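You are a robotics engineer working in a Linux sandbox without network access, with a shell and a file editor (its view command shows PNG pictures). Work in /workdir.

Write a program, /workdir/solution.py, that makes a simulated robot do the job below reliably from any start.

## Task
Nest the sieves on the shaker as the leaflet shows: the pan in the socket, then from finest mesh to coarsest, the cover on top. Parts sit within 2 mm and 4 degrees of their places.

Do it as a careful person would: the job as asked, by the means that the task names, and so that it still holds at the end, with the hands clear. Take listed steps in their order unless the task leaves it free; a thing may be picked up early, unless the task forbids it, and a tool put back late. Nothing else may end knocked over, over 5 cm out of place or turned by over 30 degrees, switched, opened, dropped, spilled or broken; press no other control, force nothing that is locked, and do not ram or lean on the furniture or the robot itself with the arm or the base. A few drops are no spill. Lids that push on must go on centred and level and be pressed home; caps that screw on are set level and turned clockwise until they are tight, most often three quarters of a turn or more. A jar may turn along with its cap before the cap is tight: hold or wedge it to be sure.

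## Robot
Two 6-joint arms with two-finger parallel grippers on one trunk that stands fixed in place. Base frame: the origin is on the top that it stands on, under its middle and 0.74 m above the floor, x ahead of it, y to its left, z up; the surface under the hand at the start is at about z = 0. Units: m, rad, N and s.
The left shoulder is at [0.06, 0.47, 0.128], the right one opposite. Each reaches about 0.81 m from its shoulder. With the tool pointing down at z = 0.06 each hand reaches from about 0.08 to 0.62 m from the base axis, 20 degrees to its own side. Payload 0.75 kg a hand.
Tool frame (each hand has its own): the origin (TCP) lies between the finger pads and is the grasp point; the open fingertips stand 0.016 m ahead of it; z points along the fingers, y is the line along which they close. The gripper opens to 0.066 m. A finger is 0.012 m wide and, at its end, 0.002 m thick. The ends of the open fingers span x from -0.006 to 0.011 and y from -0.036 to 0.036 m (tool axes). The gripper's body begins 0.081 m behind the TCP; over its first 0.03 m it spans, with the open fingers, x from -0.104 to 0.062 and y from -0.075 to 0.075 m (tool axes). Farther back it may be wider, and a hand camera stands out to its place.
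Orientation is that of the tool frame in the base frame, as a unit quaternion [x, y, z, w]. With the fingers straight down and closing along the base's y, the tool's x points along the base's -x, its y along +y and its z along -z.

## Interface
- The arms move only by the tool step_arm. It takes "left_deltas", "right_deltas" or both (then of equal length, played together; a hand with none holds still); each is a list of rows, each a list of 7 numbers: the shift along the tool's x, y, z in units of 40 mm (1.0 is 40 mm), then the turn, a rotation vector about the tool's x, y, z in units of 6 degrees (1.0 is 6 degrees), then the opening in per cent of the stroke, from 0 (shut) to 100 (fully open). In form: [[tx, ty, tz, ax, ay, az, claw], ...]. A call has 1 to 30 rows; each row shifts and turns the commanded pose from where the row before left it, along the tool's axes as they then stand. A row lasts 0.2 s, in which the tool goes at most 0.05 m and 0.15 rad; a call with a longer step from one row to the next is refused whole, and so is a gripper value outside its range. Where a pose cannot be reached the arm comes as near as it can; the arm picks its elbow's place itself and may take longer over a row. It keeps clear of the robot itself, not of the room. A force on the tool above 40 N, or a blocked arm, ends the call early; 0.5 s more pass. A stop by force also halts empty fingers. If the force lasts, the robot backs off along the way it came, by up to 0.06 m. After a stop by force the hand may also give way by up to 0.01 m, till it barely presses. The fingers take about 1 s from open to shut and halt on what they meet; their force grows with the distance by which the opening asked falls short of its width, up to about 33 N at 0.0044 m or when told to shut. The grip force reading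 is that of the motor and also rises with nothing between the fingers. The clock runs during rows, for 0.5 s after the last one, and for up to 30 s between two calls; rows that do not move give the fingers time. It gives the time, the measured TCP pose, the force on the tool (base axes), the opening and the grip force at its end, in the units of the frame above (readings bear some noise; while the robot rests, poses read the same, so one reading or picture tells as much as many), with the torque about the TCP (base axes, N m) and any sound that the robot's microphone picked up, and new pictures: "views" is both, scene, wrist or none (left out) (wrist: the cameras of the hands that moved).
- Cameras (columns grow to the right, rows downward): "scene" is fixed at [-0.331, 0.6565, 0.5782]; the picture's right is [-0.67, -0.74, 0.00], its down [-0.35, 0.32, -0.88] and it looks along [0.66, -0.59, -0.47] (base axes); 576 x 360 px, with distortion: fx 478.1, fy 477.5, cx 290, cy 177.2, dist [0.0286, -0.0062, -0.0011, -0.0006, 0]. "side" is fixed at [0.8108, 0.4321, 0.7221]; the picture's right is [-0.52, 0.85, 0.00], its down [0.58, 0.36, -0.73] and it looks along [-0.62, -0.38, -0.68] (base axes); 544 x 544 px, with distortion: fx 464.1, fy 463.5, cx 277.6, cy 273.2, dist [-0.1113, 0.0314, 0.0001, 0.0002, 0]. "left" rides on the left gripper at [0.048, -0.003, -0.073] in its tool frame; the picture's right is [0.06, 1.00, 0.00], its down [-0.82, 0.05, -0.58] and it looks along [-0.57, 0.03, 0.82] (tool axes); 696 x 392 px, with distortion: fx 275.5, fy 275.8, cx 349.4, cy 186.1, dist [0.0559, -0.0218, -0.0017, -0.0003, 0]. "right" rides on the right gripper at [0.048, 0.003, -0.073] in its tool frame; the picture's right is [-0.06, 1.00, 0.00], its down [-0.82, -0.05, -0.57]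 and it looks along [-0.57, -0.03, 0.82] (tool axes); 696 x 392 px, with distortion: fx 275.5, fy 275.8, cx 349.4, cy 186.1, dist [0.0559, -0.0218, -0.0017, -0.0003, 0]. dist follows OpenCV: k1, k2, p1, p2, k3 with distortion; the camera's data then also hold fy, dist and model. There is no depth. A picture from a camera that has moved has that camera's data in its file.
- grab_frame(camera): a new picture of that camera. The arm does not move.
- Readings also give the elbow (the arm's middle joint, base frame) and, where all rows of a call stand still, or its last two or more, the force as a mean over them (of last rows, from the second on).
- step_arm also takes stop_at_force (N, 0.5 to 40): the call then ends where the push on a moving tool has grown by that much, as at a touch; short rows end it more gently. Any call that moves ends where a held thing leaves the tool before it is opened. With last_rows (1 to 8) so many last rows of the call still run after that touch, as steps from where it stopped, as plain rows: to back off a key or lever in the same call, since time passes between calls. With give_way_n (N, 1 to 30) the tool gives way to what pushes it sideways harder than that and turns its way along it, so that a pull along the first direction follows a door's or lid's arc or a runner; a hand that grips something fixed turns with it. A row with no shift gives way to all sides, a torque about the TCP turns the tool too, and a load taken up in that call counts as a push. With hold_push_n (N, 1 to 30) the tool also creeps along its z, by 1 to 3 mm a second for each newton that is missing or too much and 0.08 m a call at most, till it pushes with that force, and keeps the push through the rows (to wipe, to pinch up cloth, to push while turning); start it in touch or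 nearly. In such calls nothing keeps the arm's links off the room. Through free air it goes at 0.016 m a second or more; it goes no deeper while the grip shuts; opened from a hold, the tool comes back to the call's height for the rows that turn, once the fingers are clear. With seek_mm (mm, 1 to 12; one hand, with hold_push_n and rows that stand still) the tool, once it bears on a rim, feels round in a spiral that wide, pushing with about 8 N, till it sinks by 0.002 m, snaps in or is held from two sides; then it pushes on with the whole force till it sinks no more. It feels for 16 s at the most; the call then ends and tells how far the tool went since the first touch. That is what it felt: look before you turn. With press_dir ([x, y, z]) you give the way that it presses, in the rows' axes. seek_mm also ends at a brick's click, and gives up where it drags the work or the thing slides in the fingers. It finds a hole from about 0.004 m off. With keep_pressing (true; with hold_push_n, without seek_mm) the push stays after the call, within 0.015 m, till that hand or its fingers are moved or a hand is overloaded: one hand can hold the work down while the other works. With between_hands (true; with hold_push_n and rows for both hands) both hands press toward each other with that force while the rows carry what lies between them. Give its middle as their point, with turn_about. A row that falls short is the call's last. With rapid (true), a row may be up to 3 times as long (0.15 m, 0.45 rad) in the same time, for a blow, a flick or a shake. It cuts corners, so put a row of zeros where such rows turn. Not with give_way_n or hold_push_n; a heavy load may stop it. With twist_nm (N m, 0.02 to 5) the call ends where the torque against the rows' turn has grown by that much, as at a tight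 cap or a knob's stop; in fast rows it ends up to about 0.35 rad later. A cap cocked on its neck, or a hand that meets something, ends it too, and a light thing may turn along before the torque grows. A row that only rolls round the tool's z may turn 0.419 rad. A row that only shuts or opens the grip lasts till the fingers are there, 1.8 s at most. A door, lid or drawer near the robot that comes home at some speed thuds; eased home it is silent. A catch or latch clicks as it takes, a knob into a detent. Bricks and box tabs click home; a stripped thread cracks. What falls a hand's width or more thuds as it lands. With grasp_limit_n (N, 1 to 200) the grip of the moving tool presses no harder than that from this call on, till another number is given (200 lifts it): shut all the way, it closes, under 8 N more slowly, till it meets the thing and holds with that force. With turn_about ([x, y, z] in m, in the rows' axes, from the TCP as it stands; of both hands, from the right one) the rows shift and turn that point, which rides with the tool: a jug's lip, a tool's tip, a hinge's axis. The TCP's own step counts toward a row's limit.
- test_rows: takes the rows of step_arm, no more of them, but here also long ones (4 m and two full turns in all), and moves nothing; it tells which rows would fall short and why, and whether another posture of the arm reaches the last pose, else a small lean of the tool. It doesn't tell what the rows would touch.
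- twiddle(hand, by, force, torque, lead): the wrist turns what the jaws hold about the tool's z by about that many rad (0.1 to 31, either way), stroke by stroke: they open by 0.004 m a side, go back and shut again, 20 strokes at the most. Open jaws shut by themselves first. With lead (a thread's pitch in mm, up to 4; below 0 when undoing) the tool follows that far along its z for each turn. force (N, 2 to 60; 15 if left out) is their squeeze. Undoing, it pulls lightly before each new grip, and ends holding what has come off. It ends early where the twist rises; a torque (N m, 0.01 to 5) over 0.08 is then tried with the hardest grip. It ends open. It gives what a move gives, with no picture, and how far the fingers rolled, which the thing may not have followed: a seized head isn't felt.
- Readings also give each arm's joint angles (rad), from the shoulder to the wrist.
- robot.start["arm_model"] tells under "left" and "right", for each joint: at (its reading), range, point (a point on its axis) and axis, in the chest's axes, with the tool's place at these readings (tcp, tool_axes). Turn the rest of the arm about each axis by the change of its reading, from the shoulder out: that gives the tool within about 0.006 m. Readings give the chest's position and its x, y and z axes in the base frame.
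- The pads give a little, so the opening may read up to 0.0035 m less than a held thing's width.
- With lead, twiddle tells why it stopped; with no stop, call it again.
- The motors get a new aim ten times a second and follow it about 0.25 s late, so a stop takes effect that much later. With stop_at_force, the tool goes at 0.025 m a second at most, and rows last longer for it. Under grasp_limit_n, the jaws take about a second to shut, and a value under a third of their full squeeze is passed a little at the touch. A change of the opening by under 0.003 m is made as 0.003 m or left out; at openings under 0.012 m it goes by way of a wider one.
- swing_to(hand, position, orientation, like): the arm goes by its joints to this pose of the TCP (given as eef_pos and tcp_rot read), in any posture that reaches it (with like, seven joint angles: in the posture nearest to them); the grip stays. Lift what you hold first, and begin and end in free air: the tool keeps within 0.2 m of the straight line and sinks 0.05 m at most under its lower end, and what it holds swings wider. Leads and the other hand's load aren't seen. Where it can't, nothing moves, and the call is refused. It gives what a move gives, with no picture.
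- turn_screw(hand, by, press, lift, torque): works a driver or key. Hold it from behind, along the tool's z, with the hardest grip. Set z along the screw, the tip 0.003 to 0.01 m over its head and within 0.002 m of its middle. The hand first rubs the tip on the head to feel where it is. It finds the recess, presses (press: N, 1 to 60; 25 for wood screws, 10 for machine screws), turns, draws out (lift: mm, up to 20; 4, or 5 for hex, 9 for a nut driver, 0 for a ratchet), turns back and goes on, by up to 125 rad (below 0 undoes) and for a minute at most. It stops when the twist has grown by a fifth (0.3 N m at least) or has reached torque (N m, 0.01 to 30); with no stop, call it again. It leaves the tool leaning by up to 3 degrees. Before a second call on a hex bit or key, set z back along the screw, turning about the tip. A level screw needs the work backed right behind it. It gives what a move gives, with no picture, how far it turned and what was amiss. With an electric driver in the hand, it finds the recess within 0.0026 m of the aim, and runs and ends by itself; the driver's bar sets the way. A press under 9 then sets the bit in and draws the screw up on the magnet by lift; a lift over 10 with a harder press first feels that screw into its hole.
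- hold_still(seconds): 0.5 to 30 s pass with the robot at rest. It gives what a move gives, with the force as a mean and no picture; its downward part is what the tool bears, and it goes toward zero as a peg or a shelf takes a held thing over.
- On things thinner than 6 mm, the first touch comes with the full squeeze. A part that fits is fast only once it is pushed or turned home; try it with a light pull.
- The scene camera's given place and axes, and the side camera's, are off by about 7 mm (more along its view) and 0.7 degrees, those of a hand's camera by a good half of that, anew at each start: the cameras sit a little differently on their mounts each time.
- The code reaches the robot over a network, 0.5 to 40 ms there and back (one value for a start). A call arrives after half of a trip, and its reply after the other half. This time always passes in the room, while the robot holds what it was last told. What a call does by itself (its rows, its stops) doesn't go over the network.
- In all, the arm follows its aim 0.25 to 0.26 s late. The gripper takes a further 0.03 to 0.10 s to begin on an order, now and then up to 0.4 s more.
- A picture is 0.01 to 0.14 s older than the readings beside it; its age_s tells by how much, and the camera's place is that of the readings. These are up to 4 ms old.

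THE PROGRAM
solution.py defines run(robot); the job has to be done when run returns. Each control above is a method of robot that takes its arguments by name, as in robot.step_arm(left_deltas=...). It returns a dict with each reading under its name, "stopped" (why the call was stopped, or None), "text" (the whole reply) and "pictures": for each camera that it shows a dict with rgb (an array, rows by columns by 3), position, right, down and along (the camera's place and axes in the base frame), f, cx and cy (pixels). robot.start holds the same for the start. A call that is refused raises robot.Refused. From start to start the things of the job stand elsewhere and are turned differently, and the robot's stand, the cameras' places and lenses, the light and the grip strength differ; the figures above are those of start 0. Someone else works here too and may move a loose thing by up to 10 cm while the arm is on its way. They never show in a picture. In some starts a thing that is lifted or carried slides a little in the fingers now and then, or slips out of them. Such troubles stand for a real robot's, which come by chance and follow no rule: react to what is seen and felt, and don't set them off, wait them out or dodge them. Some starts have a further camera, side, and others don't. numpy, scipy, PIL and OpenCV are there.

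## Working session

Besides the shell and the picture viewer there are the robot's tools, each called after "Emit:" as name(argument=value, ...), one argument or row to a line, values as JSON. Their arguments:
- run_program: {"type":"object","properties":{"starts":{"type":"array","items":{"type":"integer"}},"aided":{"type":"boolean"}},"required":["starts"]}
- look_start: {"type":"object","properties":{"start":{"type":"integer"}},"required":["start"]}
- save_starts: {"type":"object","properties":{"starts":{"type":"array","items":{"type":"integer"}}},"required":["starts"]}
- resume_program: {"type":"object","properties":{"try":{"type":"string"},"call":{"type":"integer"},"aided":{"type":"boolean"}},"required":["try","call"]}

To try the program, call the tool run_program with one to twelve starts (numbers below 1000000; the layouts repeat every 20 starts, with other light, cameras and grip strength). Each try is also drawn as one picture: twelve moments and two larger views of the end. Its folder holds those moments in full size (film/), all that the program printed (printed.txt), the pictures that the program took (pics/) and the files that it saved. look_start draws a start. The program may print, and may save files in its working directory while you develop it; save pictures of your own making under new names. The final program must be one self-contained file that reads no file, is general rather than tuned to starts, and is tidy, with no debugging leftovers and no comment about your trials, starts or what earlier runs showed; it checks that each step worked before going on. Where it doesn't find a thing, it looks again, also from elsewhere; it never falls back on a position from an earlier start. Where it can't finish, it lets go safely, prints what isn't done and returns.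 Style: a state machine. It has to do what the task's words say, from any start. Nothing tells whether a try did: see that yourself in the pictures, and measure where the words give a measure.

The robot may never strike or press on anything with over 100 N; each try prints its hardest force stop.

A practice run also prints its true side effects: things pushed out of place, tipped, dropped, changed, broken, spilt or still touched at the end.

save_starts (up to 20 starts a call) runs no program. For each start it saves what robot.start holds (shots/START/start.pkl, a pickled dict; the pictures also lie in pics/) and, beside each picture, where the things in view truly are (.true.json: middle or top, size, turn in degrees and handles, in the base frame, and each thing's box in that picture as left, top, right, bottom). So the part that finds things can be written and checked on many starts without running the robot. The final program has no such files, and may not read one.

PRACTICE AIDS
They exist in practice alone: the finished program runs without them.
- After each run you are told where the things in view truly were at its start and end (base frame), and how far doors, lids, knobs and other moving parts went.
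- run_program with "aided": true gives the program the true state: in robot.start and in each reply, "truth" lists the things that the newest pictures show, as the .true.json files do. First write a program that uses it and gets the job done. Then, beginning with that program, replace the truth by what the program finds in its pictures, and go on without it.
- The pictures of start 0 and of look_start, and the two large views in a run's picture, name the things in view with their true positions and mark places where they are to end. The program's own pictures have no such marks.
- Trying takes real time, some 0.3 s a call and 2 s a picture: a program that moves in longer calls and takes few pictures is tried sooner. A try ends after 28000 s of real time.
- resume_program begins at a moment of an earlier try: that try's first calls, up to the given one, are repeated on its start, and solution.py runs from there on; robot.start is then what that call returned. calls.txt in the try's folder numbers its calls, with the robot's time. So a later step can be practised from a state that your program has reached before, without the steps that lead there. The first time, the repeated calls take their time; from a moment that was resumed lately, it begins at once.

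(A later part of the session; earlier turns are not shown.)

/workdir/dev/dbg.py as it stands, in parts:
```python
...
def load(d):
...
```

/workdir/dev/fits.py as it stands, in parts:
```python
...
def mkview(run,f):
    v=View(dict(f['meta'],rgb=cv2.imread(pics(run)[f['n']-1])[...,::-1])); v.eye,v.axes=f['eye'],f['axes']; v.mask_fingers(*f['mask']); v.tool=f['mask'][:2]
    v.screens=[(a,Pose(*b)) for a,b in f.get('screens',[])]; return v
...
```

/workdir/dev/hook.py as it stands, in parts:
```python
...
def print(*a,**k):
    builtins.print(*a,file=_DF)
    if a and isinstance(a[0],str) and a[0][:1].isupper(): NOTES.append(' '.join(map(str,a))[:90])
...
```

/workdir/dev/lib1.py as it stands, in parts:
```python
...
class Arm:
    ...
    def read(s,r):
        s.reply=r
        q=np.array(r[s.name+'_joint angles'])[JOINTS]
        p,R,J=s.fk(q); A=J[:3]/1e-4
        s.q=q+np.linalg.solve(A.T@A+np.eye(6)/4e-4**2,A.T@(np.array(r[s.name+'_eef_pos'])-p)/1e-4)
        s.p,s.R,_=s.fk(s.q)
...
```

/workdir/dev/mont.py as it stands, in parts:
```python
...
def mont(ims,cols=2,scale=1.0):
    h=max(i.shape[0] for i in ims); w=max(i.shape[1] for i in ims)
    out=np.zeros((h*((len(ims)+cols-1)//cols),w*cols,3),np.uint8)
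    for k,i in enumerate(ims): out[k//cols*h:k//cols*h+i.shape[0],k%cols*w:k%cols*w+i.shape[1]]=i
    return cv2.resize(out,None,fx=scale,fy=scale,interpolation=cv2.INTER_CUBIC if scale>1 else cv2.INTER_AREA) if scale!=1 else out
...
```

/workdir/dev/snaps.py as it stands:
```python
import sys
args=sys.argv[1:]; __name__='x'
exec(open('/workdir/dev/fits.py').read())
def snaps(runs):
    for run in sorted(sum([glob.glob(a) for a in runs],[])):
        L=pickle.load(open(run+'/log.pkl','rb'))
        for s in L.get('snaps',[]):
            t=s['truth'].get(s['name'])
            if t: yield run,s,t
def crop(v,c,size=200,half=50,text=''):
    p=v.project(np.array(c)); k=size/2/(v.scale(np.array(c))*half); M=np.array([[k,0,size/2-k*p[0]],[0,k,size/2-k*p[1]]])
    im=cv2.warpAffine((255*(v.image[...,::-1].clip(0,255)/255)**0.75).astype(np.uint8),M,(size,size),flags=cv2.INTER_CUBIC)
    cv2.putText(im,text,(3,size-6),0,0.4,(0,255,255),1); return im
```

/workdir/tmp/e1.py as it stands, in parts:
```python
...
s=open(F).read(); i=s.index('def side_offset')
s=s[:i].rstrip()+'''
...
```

Emit:
run_program(
  starts=[5,8],
  aided=true,
)

```text
start 5: the program ran to its end; ended at 1108 s after 696 calls; force stops 0; side effects: none; picture: runs/023_start5/film.png
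truly, at the start (base frame, m): sieve shaker middle [0.35, -0.09, 0.042], turned -90.0 degrees; receiver pan middle [0.255, -0.346, 0.026], turned 142.0 degrees; purple test sieve middle [0.441, 0.16, 0.021], turned 177.0 degrees; blue test sieve middle [0.409, -0.264, 0.026], turned 53.0 degrees; green test sieve middle [0.27, 0.229, 0.026], turned -99.0 degrees; yellow test sieve middle [0.255, -0.231, 0.026], turned -149.0 degrees; orange test sieve middle [0.354, 0.141, 0.026], turned -1.0 degrees; red test sieve middle [0.372, 0.262, 0.026], turned 28.0 degrees; black test sieve middle [0.424, -0.389, 0.023], turned -86.0 degrees; sieve cover middle [0.266, 0.093, 0.024], turned 50.0 degrees; wide sieve board middle [0.33, 0.16, 0.005], turned -90.0 degrees; short sieve board middle [0.333, -0.308, 0.005], turned -94.0 degrees; sieve nest leaflet middle [0.59, 0.226, 0.133], turned -88.0 degrees
truly, at the end (base frame, m): sieve shaker middle [0.35, -0.09, 0.042], turned -90.0 degrees; receiver pan middle [0.25, -0.347, 0.026], turned 137.0 degrees; purple test sieve middle [0.442, 0.169, 0.021], turned -6.0 degrees; blue test sieve middle [0.385, -0.286, 0.026], turned 82.0 degrees; green test sieve middle [0.267, 0.231, 0.026], turned -3.0 degrees; yellow test sieve middle [0.243, -0.229, 0.023], turned 147.0 degrees; orange test sieve middle [0.35, 0.146, 0.026], turned -33.0 degrees; red test sieve middle [0.371, 0.263, 0.026], turned 28.0 degrees; black test sieve middle [0.424, -0.39, 0.023], turned -87.0 degrees; sieve cover middle [0.265, 0.093, 0.024], turned 50.0 degrees; short sieve board middle [0.334, -0.308, 0.005], turned -94.0 degrees; wide sieve board middle [0.329, 0.161, 0.005], turned -90.0 degrees; sieve nest leaflet middle [0.595, 0.225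, 0.133], turned -88.0 degrees
green 90>0 finish se.ch.re.gr.st.se.ch.
yellow 164>164 finish se.ch.re.wi.ch.re.wi.ch.re.wi.ch.re.wi.ch.re.wi.ch.re.wi.ch.re.wi.ch.re.wi.ch.re.wi.ch.re.wi.ch.re.wi.ch.re.wi.ch.re.wi.ch.
pan 92>0 lift se.ch.re.gr.st.re.in.ch.se.ch.re.gr.
purple 168>168 finish se.ch.
blue 0>0 finish se.ch.
orange 180>180 lift se.ch.re.gr.
END level 5 pics 98 cpu 188 {'search': 12, 'stand_up': 5, 'withdraw': 15, 'recover': 1, 'inspect': 1} ['A move ended early: the pose is out of reach'] gauges None

start 8: the program ran to its end; ended at 1129 s after 787 calls; force stops 0; side effects: none; picture: runs/023_start8/film.png
truly, at the start (base frame, m): sieve shaker middle [0.296, -0.052, 0.042], turned -90.0 degrees; receiver pan middle [0.201, -0.287, 0.026], turned 37.0 degrees; purple test sieve middle [0.166, 0.301, 0.022], turned -33.0 degrees; blue test sieve middle [0.333, -0.191, 0.026], turned 87.0 degrees; green test sieve middle [0.313, 0.302, 0.026], turned 129.0 degrees; yellow test sieve middle [0.237, -0.205, 0.026], turned -90.0 degrees; orange test sieve middle [0.312, 0.129, 0.026], turned -91.0 degrees; red test sieve middle [0.227, 0.218, 0.026], turned -91.0 degrees; black test sieve middle [0.359, -0.342, 0.022], turned -167.0 degrees; sieve cover middle [0.226, 0.13, 0.024], turned -91.0 degrees; sieve nest leaflet middle [0.505, 0.224, 0.133], turned -88.0 degrees; wide sieve board middle [0.27, 0.217, 0.005], turned -91.0 degrees; short sieve board middle [0.28, -0.25, 0.005], turned -90.0 degrees
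truly, at the end (base frame, m): sieve shaker middle [0.296, -0.052, 0.042], turned -90.0 degrees; receiver pan middle [0.215, -0.255, 0.026], turned 41.0 degrees; purple test sieve middle [0.133, 0.279, 0.016], turned -39.0 degrees; blue test sieve middle [0.348, -0.272, 0.026], turned -8.0 degrees; green test sieve middle [0.31, 0.302, 0.026], turned 101.0 degrees; yellow test sieve middle [0.271, -0.316, 0.026], turned 139.0 degrees; orange test sieve middle [0.31, 0.132, 0.026], turned -100.0 degrees; red test sieve middle [0.227, 0.218, 0.026], turned -91.0 degrees; black test sieve middle [0.36, -0.342, 0.022], turned -168.0 degrees; sieve cover middle [0.225, 0.13, 0.024], turned -91.0 degrees; short sieve board middle [0.28, -0.249, 0.005], turned -90.0 degrees; wide sieve board middle [0.27, 0.218, 0.005], turned -91.0 degrees; sieve nest leaflet middle [0.53, 0.223, 0.133], turned -91.0 degrees
green 90>0 lift se.ch.re.gr.st.se.ch.re.gr.
yellow 180>180 finish se.ch.
pan 93>0 lift se.ch.re.gr.st.re.in.ch.se.ch.re.gr.
purple 0>0 lift se.ch.re.gr.
blue 90>0 finish se.ch.re.gr.st.se.ch.
orange 180>180 finish se.ch.re.wi.ch.re.wi.ch.re.wi.ch.re.wi.ch.re.wi.ch.se.ch.re.wi.ch.re.wi.ch.se.ch.re.wi.ch.se.
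END level 5 pics 100 cpu 192 {'search': 15, 'stand_up': 5, 'withdraw': 13, 'recover': 1, 'inspect': 1} ['A move ended early: the pose is out of reach'] gauges None
```

```bash
cd /workdir; python3 - <<'E'
import pickle,re
for run in ('runs/023_start5','runs/023_start8'):
    L=pickle.load(open(run+'/log.pkl','rb')); last=None
    for i,t in enumerate(L['truth']):
        if 'leaflet' in t and t['leaflet']['centre']!=last: last=t['leaflet']['centre']; print(run,'pic',i+1,last,t['leaflet'].get('size'),t['leaflet'].get('tilt'))
E
grep -v nudge runs/023_start8/debug.txt | grep -B12 -A3 "out of reach" | cut -c1-160; grep -v nudge runs/023_start5/debug.txt | sed -n '/=== test yellow/,+16p;/=== test orange/,+14p' | cut -c1-160
```

```text
runs/023_start5 pic 1 [0.59, 0.226, 0.133] [0.42, 0.193, 0.265] 0
runs/023_start5 pic 71 [0.595, 0.225, 0.133] [0.42, 0.193, 0.265] 0
runs/023_start8 pic 1 [0.505, 0.224, 0.133] [0.42, 0.193, 0.265] 0
runs/023_start8 pic 10 [0.53, 0.223, 0.133] [0.42, 0.193, 0.265] 0
   fit#23 pic36 FALLEN_PAN m0.63 s1.00 d [ 0.1  0.8 -1. ] tilt [57.2 -2.1] tool [-48.8 -18.3  98.2]
   grasp cost 0.0 lean -25 swerve 124 offsets [-0.9 -0.4  0.5  2.2 -0.1 -1.6]
> reach pan right try 2
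     travel 2 to [ 180.5 -302.2   90.9] short [ -4.3 -11.1  -8.5]
   fit#24 pic37 FALLEN_PAN m0.59 s1.00 d [0.6 0.3 1.6] tilt [-57.2   2. ] tool [-15.7 -11.   43.3]
   fit#25 pic37 FALLEN_PAN m0.60 s1.00 d [0.6 0.3 1.3] tilt [57.2 -2. ] tool [ 12.9 -11.   55.2]
   fit#26 pic38 FALLEN_PAN m0.66 s1.00 d [ 0.4  0.4 -0.1] tilt [-57.2   2.2] tool [-21.7  -1.6  19.7]
   fit#27 pic38 FALLEN_PAN m0.66 s1.00 d [0.4 0.3 0.3] tilt [57.2 -2.1] tool [ 7.3 -1.7 30.9]
> grip pan right try 2
   opening 0.0552
> stand_up pan right try 2
     travel 2 to [ 212.7 -241.9   82.4] short [ -4.5 -11.   -9.2]
A move ended early: the pose is out of reach
> recover pan right try 2
> inspect pan right try 3
     travel 2 to [299.8 -48.5 189.9] short [-1.2 -0.2 -7.4]
=== test yellow 164
> search yellow right try 0
     travel 1 to [ 248.6 -248.7  245.2] short [ 0.3  5.5 -4.4]
   scan pic 27 {'yellow': 0.59} True
> choose yellow right try 1
     travel 1 to [ 245.5 -236.6  152.7] short [0.4 1.5 6.7]
   scan pic 28 {'yellow': 0.59} True
   grasp cost 2.2 lean 50 swerve -80 offsets [ 0.9  0.1  0.1 -2.6 -0.5  1.2]
> reach yellow right try 2
     travel 2 to [ 219.5 -235.    75.3] short [0.4 3.7 7.3]
   fit#18 pic29 SIEVE m0.35 s0.87 d [ 2.1 -1.4 -5.8] tilt [-11.  -11.8] tool [23.8 -8.1 54.5]
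> withdraw yellow right try 2
> choose yellow right try 2
     travel 1 to [ 244.2 -236.1  150.7] short [-2.2 -0.3  2.2]
   scan pic 30 {'yellow': 0.61} True
   grasp cost 2.0 lean 50 swerve -110 offsets [ 0.9  0.1  0.1 -2.6 -0.4  1.1]
> reach yellow right try 3
=== test orange 180
> search orange left try 0
     travel 1 to [346.3 155.8 244.2] short [1.3 3.1 1.7]
   scan pic 94 {'orange': 0.66, 'cover': 0.88, 'red': 0.83} True
> choose orange left try 1
     travel 1 to [348.5 149.  149.2] short [2.4 0.6 5.9]
   scan pic 95 {'cover': 0.88} True
   fit#62 pic95 SIEVE m0.57 s1.00 d [0.  0.4 0.3] tilt [0.5 1.6] tool [-20.2  -2.8 120. ]
   grasp cost 5.3 lean 50 swerve 40 offsets [ 0.6 -0.   0.2 -1.7 -0.5 -0.2]
> reach orange left try 2
     travel 1 to [327.4 150.9  75.8] short [ 4.2  0.9 -7.4]
   fit#63 pic96 SIEVE m0.51 s0.87 d [ 0.2 -1.2 -0.3] tilt [-0.1  0.3] tool [15.1 -3.  36.9]
   fit#64 pic97 SIEVE m0.50 s0.87 d [ 0.8 -0.4 -1.6] tilt [ 2.3 -0.1] tool [16.2 -0.3 19. ]
> grip orange left try 2
   opening 0.0568
```

```bash
cd /workdir && grep -B9 "out of reach" runs/023_start8/debug.txt runs/023_start5/debug.txt -h | cut -c1-170; python3 - <<'E'
exec(open('/workdir/dev/snaps.py').read())
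for run in ('runs/023_start8','runs/023_start5'):
    L=pickle.load(open(run+'/log.pkl','rb')); M=L['moves']
    for i,m in enumerate(M[:-1]):
        if m['state']=='stand_up' and M[i+1]['state']=='recover': print(m['arm'],'a0',m['a0'],'way',m['way'],'read',m['read'])
ims=[crop(mkview(r,s),t['centre'],250,text='%d %s t%.0f'%(s['n'],s['tag'][0],t['tilt'])) for r,s,t in snaps(['runs/023_start*']) if t['tilt']>120]
cv2.imwrite('tmp/a.png',mont(ims,6))
E
```

```text
     nudge dq [ -0.  20.   7. -14. -12.  29.] got [ 1.2 -0.2 -3.5] lag [-24.  -6. -37.  18.   6. -72.] 
     nudge dq [ 2. 12.  7. -6. -7. 20.] got [-0.1  0.3 -2.8] lag [-27.  -8. -35.  27.   0. -78.] 
     nudge dq [ 0.  5.  6. -2. -6. 10.] got [-0.4 -0.4 -2.3] lag [-30. -13. -35.  40.  -3. -83.] 
     nudge dq [ 0.  1.  3.  3. -3.  3.] got [-0.1  0.  -0.3] lag [-30. -13. -33.  44.  -5. -80.] 
     nudge dq [-0.  1.  3.  3. -3.  3.] got [ 0.1  0.3 -0. ] lag [-30. -10. -32.  50.  -4. -70.] 
     nudge dq [-1.  1.  3.  3. -3.  4.] got [-0.  -0.1 -0.1] lag [-31.  -9. -30.  54.  -7. -71.] 
     nudge dq [-0.  1.  3.  3. -3.  3.] got [-0.  -0.2 -0.1] lag [-31.  -7. -29.  60.  -8. -70.] 
     nudge dq [ 0.  2.  2.  4. -2.  3.] got [-0.1 -0.   0. ] lag [-31.  -6. -27.  63. -11. -69.] 
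     nudge dq [ 0.  2.  2.  4. -2.  2.] got [-0.1 -0.1 -0.1] lag [-32.  -4. -26.  68. -13. -70.] 
A move ended early: the pose is out of reach
--
     nudge dq [  2.  26.   4.  14. -16. -30.] got [ 0.7  0.6 -4.6] lag [ -4.  17.  -2. -12. -17.  10.] 
     nudge dq [ -1.  22.   4.   8. -12. -25.] got [ 0.5  0.6 -4.7] lag [ -6.  13.  -2. -23. -20.  19.] 
     nudge dq [ -4.   8.   2.  -1.  -5. -10.] got [-0.2 -0.2 -1. ] lag [ -8.  14.  -0. -27. -25.  22.] 
     nudge dq [-2.  5.  2. -2. -4. -5.] got [-0.  -0.1 -0.1] lag [-10.  20.   0. -31. -28.  18.] 
     nudge dq [-2.  5.  2. -2. -4. -5.] got [-0.1  0.  -0.4] lag [-10.  21.  -0. -39. -33.  26.] 
     nudge dq [-1.  3.  1. -3. -4. -1.] got [ 0.  -0.1 -0.1] lag [-11.  24.   0. -44. -36.  24.] 
     nudge dq [-1.  3.  1. -4. -4. -1.] got [-0.1 -0.1 -0.7] lag [-10.  24.  -1. -52. -39.  27.] 
     nudge dq [ 0.  2.  1. -4. -4.  0.] got [-0.2 -0.1 -0.4] lag [-11.  27.  -1. -56. -40.  26.] 
     nudge dq [ 1.  3.  0. -3. -4. -0.] got [-0.1 -0.2 -0.7] lag [-11.  28.  -1. -60. -41.  29.] 
A move ended early: the pose is out of reach
right a0 [ 1.61  0.18  2.49 -1.18  1.07  2.61] way [array([ 1.61,  0.18,  2.49, -1.18,  1.07,  2.61]), array([ 1.61,  0.18,  2.49, -1.18,  1.07,  2.61])] read [ 1.64  0.19  2.52 -1.24  1.08  2.68]
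right a0 [-0.25  0.15  2.65  1.11  1.07 -2.74] way [array([-0.25,  0.15,  2.65,  1.11,  1.07, -2.74]), array([-0.25,  0.15,  2.65,  1.11,  1.07, -2.74])] read [-0.24  0.12  2.65  1.16  1.12 -2.77]
```

View /workdir/tmp/a.png

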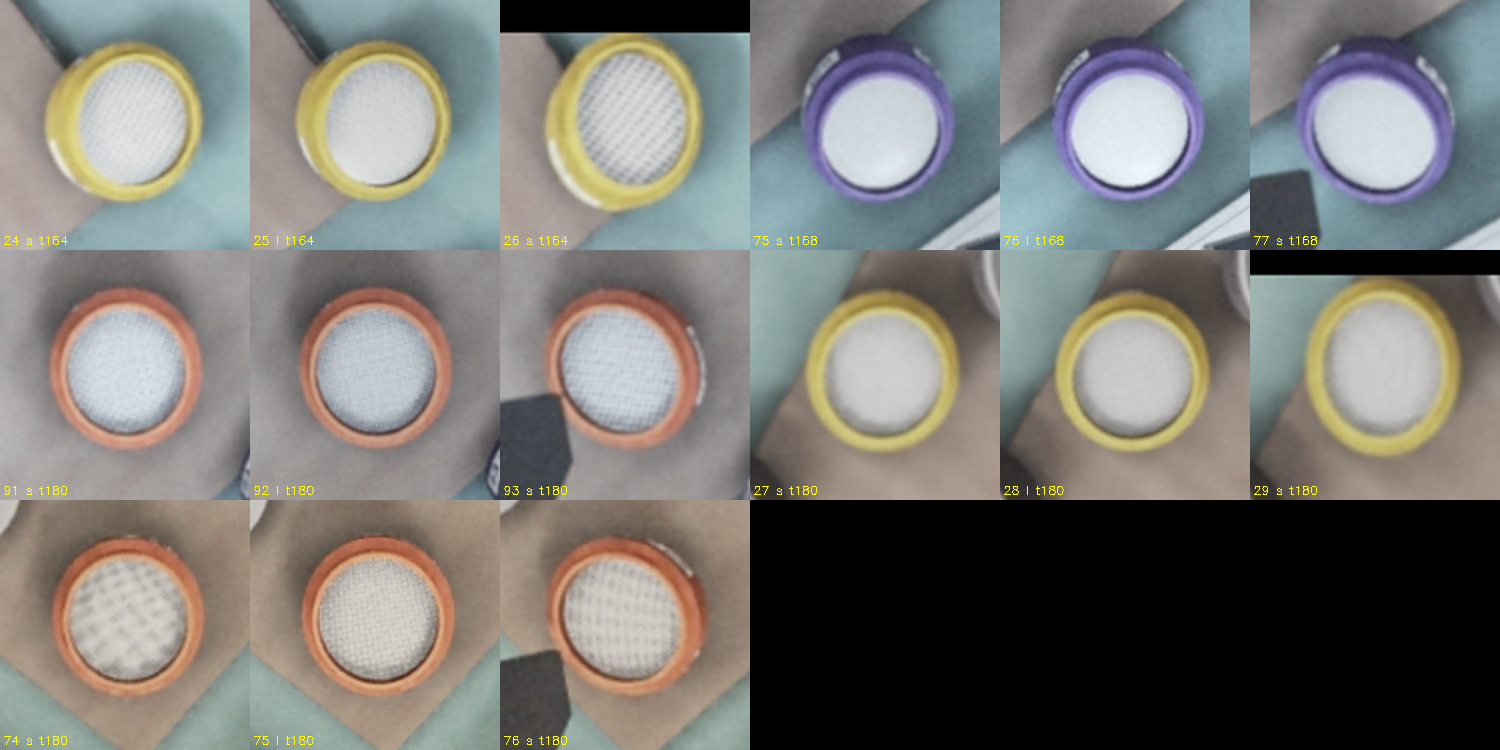

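```bash
cd /workdir; wc -l src/*; cat src/p1_base.py src/p2_vision.py
```

```text
   74 src/p1_base.py
  311 src/p2_vision.py
  178 src/p3_find.py
  313 src/p4_arm.py
  228 src/p5_plan.py
  465 src/p6_job.py
 1569 total
from collections import Counter
from contextlib import suppress
from dataclasses import dataclass, replace
from itertools import combinations_with_replacement

import cv2
import numpy as np
from scipy.optimize import lsq_linear
from scipy.spatial.transform import Rotation

MM = 0.001
DEG = np.pi / 180
UP = np.array([0.0, 0.0, 1.0])


# ---------------------------------------------------------------- geometry

def norm(v):
    return np.linalg.norm(v, axis=-1)


def unit(v):
    return v / np.maximum(norm(v), 1e-12)[..., None]


def turn(vector):
    """The rotation matrix of a rotation vector."""
    angle = norm(vector)
    if angle < 1e-12:
        return np.eye(3)
    x, y, z = np.asarray(vector) / angle
    cross = np.array([[0, -z, y], [z, 0, -x], [-y, x, 0]])
    return np.eye(3) + np.sin(angle) * cross + (1 - np.cos(angle)) * cross @ cross


def rotvec(matrix):
    return Rotation.from_matrix(matrix).as_rotvec()


def swing(a, b):
    """The rotation vector of the shortest turn from unit vector a to b."""
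    axis = np.cross(a, b)
    return unit(axis) * np.arctan2(norm(axis), a @ b)


def pointing(heading, lean):
    """The tool's axes when it points down, leaning forward along a heading."""
    return turn(UP * heading) @ turn([0, -lean, 0]) @ np.diag([-1.0, 1.0, -1.0])


@dataclass(frozen=True)
class Pose:
    """Where a round part is: the middle of its upper face, and its axis."""
    top: np.ndarray
    axis: np.ndarray

    def out_of(self, origin, axes):
        return Pose(origin + axes @ self.top, axes @ self.axis)

    def into(self, origin, axes):
        return Pose(axes.T @ (self.top - origin), axes.T @ self.axis)

    def raised(self, height):
        return Pose(self.top + height * self.axis, self.axis)

    @property
    def fallen(self):
        return self.axis[2] < np.cos(35 * DEG)

    @property
    def approach(self):
        """The direction from which a hand comes for it."""
        return UP if self.fallen else self.axis


# ---------------------------------------------------------------- the parts

@dataclass(frozen=True)
class Shape:
    """A turned part, in mm; heights count from its upper face."""
    edges: tuple    # radius, height, weight, shade on the near side and on the far side (1: brighter inside)
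    walls: tuple    # radius, lower end, upper end
    solids: tuple   # inner radius, outer radius, lower end, upper end


SIEVE = Shape(edges=((29, 0, 1, 1, 0), (27, 0, 0.6, 0, -1), (22.4, -22.4, 0.6, 1, 1), (29, -24, 0.8, 0, 0)),
              walls=((29, -24, 0),),
              solids=((27, 29, -24, 0),))
PAN = Shape(edges=((29, 0, 1, 1, 1), (27, 0, 0.6, -1, -1), (26, -29.2, 0.4, 0, 0), (29, -30.3, 0.5, 0, 0)),
            walls=((29, -30.3, 0),),
            solids=((27, 29, -30.3, 0),))
COVER = Shape(edges=((29, 0, 1, 1, 0), (8, 17, 0.8, 1, 0), (9, 0, 1, -1, -1)),
              walls=((9, 0, 16),),
              solids=((0, 29, -3, 0), (0, 9, 0, 16)))
SOCKET = Shape(edges=((36, 0, 1, 1, 0), (31, 0, 1, -1, -1), (29.5, -1.6, 0.5, 1, -1), (36, -12, 0.8, -1, -1),
                      (54.8, -12, 0.8, 1, -1)),
               walls=(),
               solids=((29.5, 36, -12, -1.6), (31, 36, -1.6, 0)))

# On its side or upside down: a sieve with its skirt, and the pan.
FALLEN_SIEVE = Shape(edges=((29, 0, 1, 0, 0), (27, 0, 0.5, 0, 0), (22.4, -22.4, 0.6, 0, 0), (29, -24, 0.6, 0, 0),
                            (25, -31, 1, 0, 0), (23.3, -31, 0.5, 0, 0), (23.2, -24, 0.5, 0, 0)),
                     walls=((29, -24, 0), (26.3, -30, -24)),
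                     solids=((27, 29, -24, 0), (23.3, 25, -31, -24), (0, 27, -24, -22.4)))
FALLEN_PAN = Shape(edges=((29, 0, 1, 0, 0), (27, 0, 0.6, 0, 0), (26, -29.2, 0.4, 0, 0), (29, -31, 1, 0, 0)),
                   walls=((29, -31, 0),),
                   solids=((27, 29, -31, 0), (0, 27, -31, -29.2)))

# Seen from the side: the socket with the nest in it, a sieve in the nest, and the cover on it.
FOOT = Shape(edges=((36, 0, 1, 1, 0), (36, -12, 0.8, -1, -1), (54.8, -12, 1, 1, -1)),
             walls=(),
             solids=((0, 36, -12, 0), (0, 29.5, 0, 190)))
BAND = Shape(edges=((29, 0, 1, 0, 0), (29, -24, 1, 0, 0)), walls=((29, -24, 0),), solids=((0, 29, -60, 30),))
KNOB = Shape(edges=((9, 0, 0.3, 0, 0),), walls=((9, 1, 8), (9, 8, 15), (29, -3, 0)), solids=((0, 9, -3, 30),))

# The edges of one open finger in the tool frame (mm): back of the pad, tip, outer flank.
FINGER_EDGES = (((-1.4, 33, 15), (-10.5, 33, -40), 16),
                ((-0.5, 33, 16), (7.5, 33, 16), 6),
                ((10.1, 35, 13), (20.5, 48, -30), 16))
FINGER_OUTLINE = ((-13, 33, -55), (-1.3, 33, 16), (9.4, 34, 16), (20.5, 48, -30), (26, 62, -45), (28, 75, -55))
FULL_OPENING = 66 * MM


def hidden(solids, points, eye):
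    """Which points the solids hide from the eye, all in the part's own frame (mm)."""
    ray = eye - points
    rise = np.where(np.abs(ray[..., 2]) < 1e-6, 1e-6, ray[..., 2])
    a = np.maximum(ray[..., 0] ** 2 + ray[..., 1] ** 2, 1e-9)
    b = points[..., 0] * ray[..., 0] + points[..., 1] * ray[..., 1]
    c = points[..., 0] ** 2 + points[..., 1] ** 2
    result = np.zeros(a.shape, bool)
    for inner, outer, low, high in solids:
        ends = (low + 0.1 - points[..., 2]) / rise, (high - 0.1 - points[..., 2]) / rise
        first, last = np.maximum(np.minimum(*ends), 0), np.minimum(np.maximum(*ends), 1)
        nearest = np.clip(-b / a, first, last)
        least, most = (a * nearest + 2 * b) * nearest + c, np.maximum(
            (a * first + 2 * b) * first, (a * last + 2 * b) * last) + c
        result |= (last > first) & (least < (outer - 0.05) ** 2) & (most > (inner + 0.05) ** 2)
    return result


def local_frames(tops, axes, eye):
    """For each pose a frame (rows x, y, z) whose x points to the eye's side, and the eye in it."""
    offset = eye - tops
    height = (offset * axes).sum(-1, keepdims=True)
    toward = unit(offset - height * axes + 1e-9 * np.cross(axes, [0.6, 0.8, 0.0]))
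    frames = np.stack([toward, np.cross(axes, toward), axes], -2)
    return frames, np.einsum("...ij,...j->...i", frames, offset) / MM


def outline(shape, tops, axes, eye, count):
    """Points along a shape's edges at many poses: place, direction, weight (0 if hidden), shade."""
    frames, eyes = local_frames(tops, axes, eye)
    points, along, weight, shade = [], [], [], []
    for radius, height, worth, near, far in shape.edges:
        angle = np.linspace(0, 2 * np.pi, int(count * min(1, radius / 16)), endpoint=False) + 0.03
        ring = np.stack([np.cos(angle), np.sin(angle), 0 * angle], -1)
        points.append(np.broadcast_to(radius * ring + height * UP, (len(tops),) + ring.shape))
        along.append(np.cross(UP, ring))
        # Seen edge-on, a circle's two halves fall on one line, which bears out little.
        roundness = np.abs(eyes[:, 2:] - height) / norm(eyes)[:, None]
        weight.append(np.repeat(worth * np.clip(roundness / 0.2, 0.35, 1), len(ring), 1))
        shade.append(np.where(ring[:, 0] * eyes[:, :1] > radius, near, far))
    for radius, low, high in shape.walls:
        heights = np.linspace(low, high, count // 8 + 2)[1:-1]
        cosine = np.minimum(radius / np.maximum(eyes[:, :1], 1e-6), 1)
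        for side in (-1, 1):
            points.append(np.stack(np.broadcast_arrays(
                radius * cosine, side * radius * np.sqrt(1 - cosine ** 2), heights), -1))
            along.append(np.tile(UP, (len(heights), 1)))
            weight.append(np.repeat(cosine < 0.9, len(heights), 1))
            shade.append(np.zeros((len(tops), len(heights))))
    points = np.concatenate(points, 1)
    weight = np.concatenate(weight, 1) * ~hidden(shape.solids, points, eyes[:, None])
    return tops[:, None] + MM * points @ frames, np.concatenate(along) @ frames, weight, np.concatenate(shade, 1)


# ---------------------------------------------------------------- pictures

BLEED = 0.32    # px by which a blurred edge at full contrast shifts toward its dark side


def sample(image, pixels, how=cv2.INTER_LINEAR):
    grid = np.ascontiguousarray(pixels, np.float32).reshape(len(pixels), -1, 2)
    values = cv2.remap(image, grid, None, how, borderMode=cv2.BORDER_REPLICATE)
    return values.reshape(pixels.shape[:-1] + image.shape[2:])


def edge_field(image, blur):
    """How strong an edge each pixel holds, with twice its normal's angle as a vector."""
    smooth = cv2.GaussianBlur(image, (0, 0), blur)
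    level = cv2.GaussianBlur(image.mean(2), (0, 0), 3 * blur) + 40
    gx, gy = (cv2.Sobel(smooth, cv2.CV_32F, *order) * (blur / 8) for order in ((1, 0), (0, 1)))
    twice = np.dstack([(gx * gx - gy * gy).mean(2), 2 * (gx * gy).mean(2)])
    return cv2.GaussianBlur(twice / (norm(twice) + (0.03 * level) ** 2)[..., None], (0, 0), 0.7 * blur)


class View:
    """A hand camera's picture, with the camera's place in the base frame."""

    def __init__(self, picture, shift=0.0):
        self.image = cv2.GaussianBlur(picture["rgb"].astype(np.float32), (0, 0), 0.5)
        self.eye = np.array(picture["position"]) + shift
        self.axes = Rotation.from_matrix([picture[k] for k in ("right", "down", "along")]).as_matrix()
        self.focal = np.array([picture["f"], picture.get("fy", picture["f"])])
        self.centre = np.array([picture["cx"], picture["cy"]])
        self.lens = np.array(picture.get("dist", np.zeros(5)), float)
        self.clear = np.zeros(self.image.shape[:2], np.uint8)
        self.clear[2:-2, 2:-2] = 1
        self.screens = []
        self.fields = {}

    def project(self, points):
        seen = (points - self.eye) @ self.axes.T
        depth = np.maximum(seen[..., 2], 1e-3)
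        x, y = np.clip(seen[..., 0] / depth, -1.7, 1.7), np.clip(seen[..., 1] / depth, -1.0, 1.0)
        k1, k2, p1, p2, k3 = self.lens
        r2 = x * x + y * y
        gain = 1 + r2 * (k1 + r2 * (k2 + r2 * k3))
        bent = np.stack([x * gain + 2 * p1 * x * y + p2 * (r2 + 2 * x * x),
                         y * gain + 2 * p2 * x * y + p1 * (r2 + 2 * y * y)], -1)
        return bent * self.focal + self.centre

    def scale(self, point):
        """Pixels to the millimetre at a point."""
        return self.focal[0] * MM / max((point - self.eye) @ self.axes[2], 0.03)

    def mask_fingers(self, origin, axes, opening):
        """Leaves out what lies behind the fingers."""
        corners = np.array(FINGER_OUTLINE) * MM - [0, (FULL_OPENING - opening) / 2, 0]
        height, width = self.clear.shape
        for side in (-1, 1):
            rim = self.project(origin + corners * [1, side, 1] @ axes.T)
            rim = np.vstack([rim, [width * (0.5 + side), 2 * height], [rim[0, 0], 2 * height]]).astype(np.int32)
            cv2.fillPoly(self.clear, [rim], 0)
            cv2.polylines(self.clear, [rim], True, 0, 4)

    def shows(self, points, pixels):
        shown = sample(self.clear, pixels, cv2.INTER_NEAREST) > 0
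        for solids, pose in self.screens:
            frame, eye = local_frames(pose.top, pose.axis, self.eye)
            shown &= ~hidden(solids, (points - pose.top) @ frame.T / MM, eye)
        return shown

    def trace(self, shape, tops, axes, count):
        """A shape's edge points at many poses, with their pixels, normals, weights and shades."""
        points, along, weight, shade = outline(shape, tops, axes, self.eye, count)
        pixels = self.project(points)
        step = self.project(points + 0.1 * MM * along) - pixels
        normals = unit(step[..., ::-1] * [-1, 1])
        return points, pixels, normals, weight, self.shows(points, pixels), shade

    def rough_score(self, shape, tops, axes, blur):
        if blur not in self.fields:
            self.fields[blur] = edge_field(self.image, blur)
        _, pixels, normals, weight, shown, _ = self.trace(shape, tops, axes, 24)
        found, (x, y) = sample(self.fields[blur], pixels), np.moveaxis(normals, -1, 0)
        match = found[..., 0] * (x * x - y * y) + found[..., 1] * 2 * x * y
        return (weight * shown * match).sum(1) / ((weight * shown).sum(1) + 0.1 * weight.sum(1))

    def edges_near(self, pixels, normals, shade, reach):
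        """The offsets (px) along each normal at which edges lie, and how clear each is (0 to 1)."""
        offsets = np.arange(-reach - 1.5, reach + 1.6, 0.5)
        sideways = np.array([-2.4, -1.2, 0, 1.2, 2.4])[:, None] * (normals[:, None, None, ::-1] * [-1, 1])
        strip = pixels[:, None, None] + offsets[:, None, None] * normals[:, None, None] + sideways
        profile = sample(self.image, strip, cv2.INTER_CUBIC).mean(2)
        slope, level = profile[:, 3:-1] - profile[:, 1:-3], profile.mean(2) + 1
        size = norm(slope) / np.sqrt(3)
        before, at, after = size[:, :-2], size[:, 1:-1], size[:, 2:]
        peak = (at > before) & (at >= after) & (shade[:, None] * slope[:, 1:-1].sum(2) <= 0)
        where = offsets[3:-3] + 0.25 * (before - after) / np.minimum(before - 2 * at + after, -1e-6) * peak
        bleed = BLEED * (level[:, 6:] - level[:, :-6]) / (level[:, 6:] + level[:, :-6])
        faint = 0.03 * (level[:, 3:-3] + 40)
        return where + bleed, peak * at ** 2 / (at ** 2 + faint ** 2)


# ---------------------------------------------------------------- fitting a shape

@dataclass(frozen=True)
class Guess:
    """An expected pose, and how far it may be off across its axis, along it (m) and in tilt."""
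    pose: Pose
    across: float
    along: float
    tilt: float

    def basis(self):
        first = unit(np.cross(self.pose.axis, [0.3, 0.95, 0.01]))
        return np.array([first, np.cross(self.pose.axis, first), self.pose.axis])

    def poses(self, errors):
        """Tops and axes for errors given in units of the doubt."""
        basis = self.basis()
        tops = self.pose.top + errors[:, :3] * [self.across, self.across, self.along] @ basis
        return tops, unit(self.pose.axis + self.tilt * errors[:, 3:] @ basis[:2])


@dataclass(frozen=True)
class Fit:
    pose: Pose
    match: float     # share of the edges in view that the picture bears out
    shown: float     # share of the edges that are in view
    worth: float     # match, less a charge for straying from the guess
    error: np.ndarray


def refine(view, shape, guess, error, widths):
    """Draws the shape's edges onto the picture's, with a capture width (px) that narrows."""
    probes = np.vstack([np.zeros(5), 1e-3 * np.eye(5)])
    for width in widths:
        tops, axes = guess.poses(error + probes)
        points, pixels, normals, weight, shown, shade = view.trace(shape, tops[:1], axes[:1], 48)
        use = (weight[0] > 0) & shown[0]
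        share = weight[0, use].sum() / weight.sum()
        if use.sum() < 12:
            return Fit(Pose(tops[0], axes[0]), 0.0, share, -1.0, error)
        points, pixels, normals, weight = points[0, use], pixels[0, use], normals[0, use], weight[0, use]
        moved = tops[1:, None] + points - tops[0] + np.cross(np.cross(axes[0], axes[1:])[:, None], points - tops[0])
        slopes = ((view.project(moved) - pixels) * normals).sum(2).T / 1e-3
        inward = np.sign(((pixels - view.project(tops[0] + ((points - tops[0]) @ axes[0])[:, None] * axes[0]))
                          * normals).sum(1))
        where, clear = view.edges_near(pixels, normals, shade[0, use] * inward, np.ceil(2.5 * width))
        step = np.zeros(5)
        for _ in range(3):
            pull = clear * np.exp(-0.5 * ((where - (slopes @ step)[:, None]) / width) ** 2)
            pull = pull * clear
            total = pull.sum(1)
            trust = 0.25 * weight * total / (total + 0.25) / width ** 2
            goal = (pull * where).sum(1) / np.maximum(total, 1e-9)
            step = np.linalg.solve((slopes.T * trust) @ slopes + np.eye(5), slopes.T @ (trust * goal) - error)
        error = error + step
    borne = (clear * np.exp(-0.5 * ((where - (slopes @ step)[:, None]) / 0.8) ** 2)).max(1)
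    match = weight @ borne / (weight.sum() + 3)
    tops, axes = guess.poses(error[None])
    return Fit(Pose(tops[0], axes[0]), match, share, match - 0.005 * error @ error, error)


def locate(view, shape, guess, rounds=2):
    """The best fit of a shape near a guess: random searches on blurred edges, then fine fits."""
    scale = view.scale(guess.pose.top)
    blur = 1.0 if scale < 1.3 else 1.6 if scale < 2.1 else 2.4
    grain = np.minimum([2 * MM / guess.across] * 2 + [3 * MM / guess.along] + [5 * DEG / guess.tilt] * 2, 0.6)
    random = np.random.default_rng(0)

    def best(errors, count):
        score = view.rough_score(shape, *guess.poses(errors), blur) - 0.005 * (errors ** 2).sum(1)
        return errors[np.argsort(-score)[:count]]

    fits = [refine(view, shape, guess, np.zeros(5), (1.4 * blur, 0.9 * blur, 0.9))]
    seeds = 1.2 * random.normal(size=(1200, 5))
    for _ in range(rounds):
        seeds = best(np.repeat(best(seeds, 16), 30, 0) + 0.7 * grain * random.normal(size=(480, 5)), 80)
        starts = []
        for seed in seeds:
            if len(starts) < 6 and all(norm((seed - other) / grain) > 1.5 for other in starts):
                starts.append(seed)
        fits += [refine(view, shape, guess, start, (1.4 * blur, 0.9 * blur, 0.9)) for start in starts]
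        leader = max(fits, key=lambda fit: fit.worth).error
        seeds, blur = leader + grain * random.normal(size=(800, 5)), 1.0
    return refine(view, shape, guess, leader, (0.8, 0.6, 0.6))


def camera_shift(shots):
    """How far a hand's camera truly sits from its stated place (tool axes), from its open fingers."""
    picture, origin, axes = shots[0]
    view = View(dict(picture, rgb=np.mean([shot[0]["rgb"] for shot in shots], 0)))
    view.eye, view.axes = axes.T @ (view.eye - origin), view.axes @ axes
    lines = [(np.multiply(a, [1, side, 1]) * MM, np.multiply(b, [1, side, 1]) * MM, count)
             for a, b, count in FINGER_EDGES for side in (-1, 1)]
    points = np.vstack([np.linspace(a, b, count) for a, b, count in lines])
    along = np.vstack([np.tile(unit(b - a), (count, 1)) for a, b, count in lines])
    normals = unit((view.project(points + 0.1 * MM * along) - view.project(points))[:, ::-1] * [-1, 1])
    twice = np.stack([normals[:, 0] ** 2 - normals[:, 1] ** 2, 2 * normals[:, 0] * normals[:, 1]], -1)
    grid = np.stack(np.meshgrid(np.arange(-10, 11), np.arange(-7, 8), np.arange(-14, 15)), -1).reshape(-1, 3) * MM
    found = sample(edge_field(view.image, 2.0), view.project(points - grid[:, None]))
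    shift = grid[(found * twice).sum((1, 2)).argmax()]
    for width in (3.0, 2.0, 1.5, 1.5):
        pixels = view.project(points - shift)
        slopes = ((view.project(points - shift - MM * np.eye(3)[:, None]) - pixels) * normals).sum(2).T
        where, clear = view.edges_near(pixels, normals, np.zeros(len(points)), 7)
        pull = clear ** 2 * np.exp(-0.5 * (where / width) ** 2)
        shift = shift + MM * np.linalg.solve((slopes.T * pull.sum(1)) @ slopes + 0.1 * np.eye(3),
                                             slopes.T @ (pull * where).sum(1))
    return shift
```

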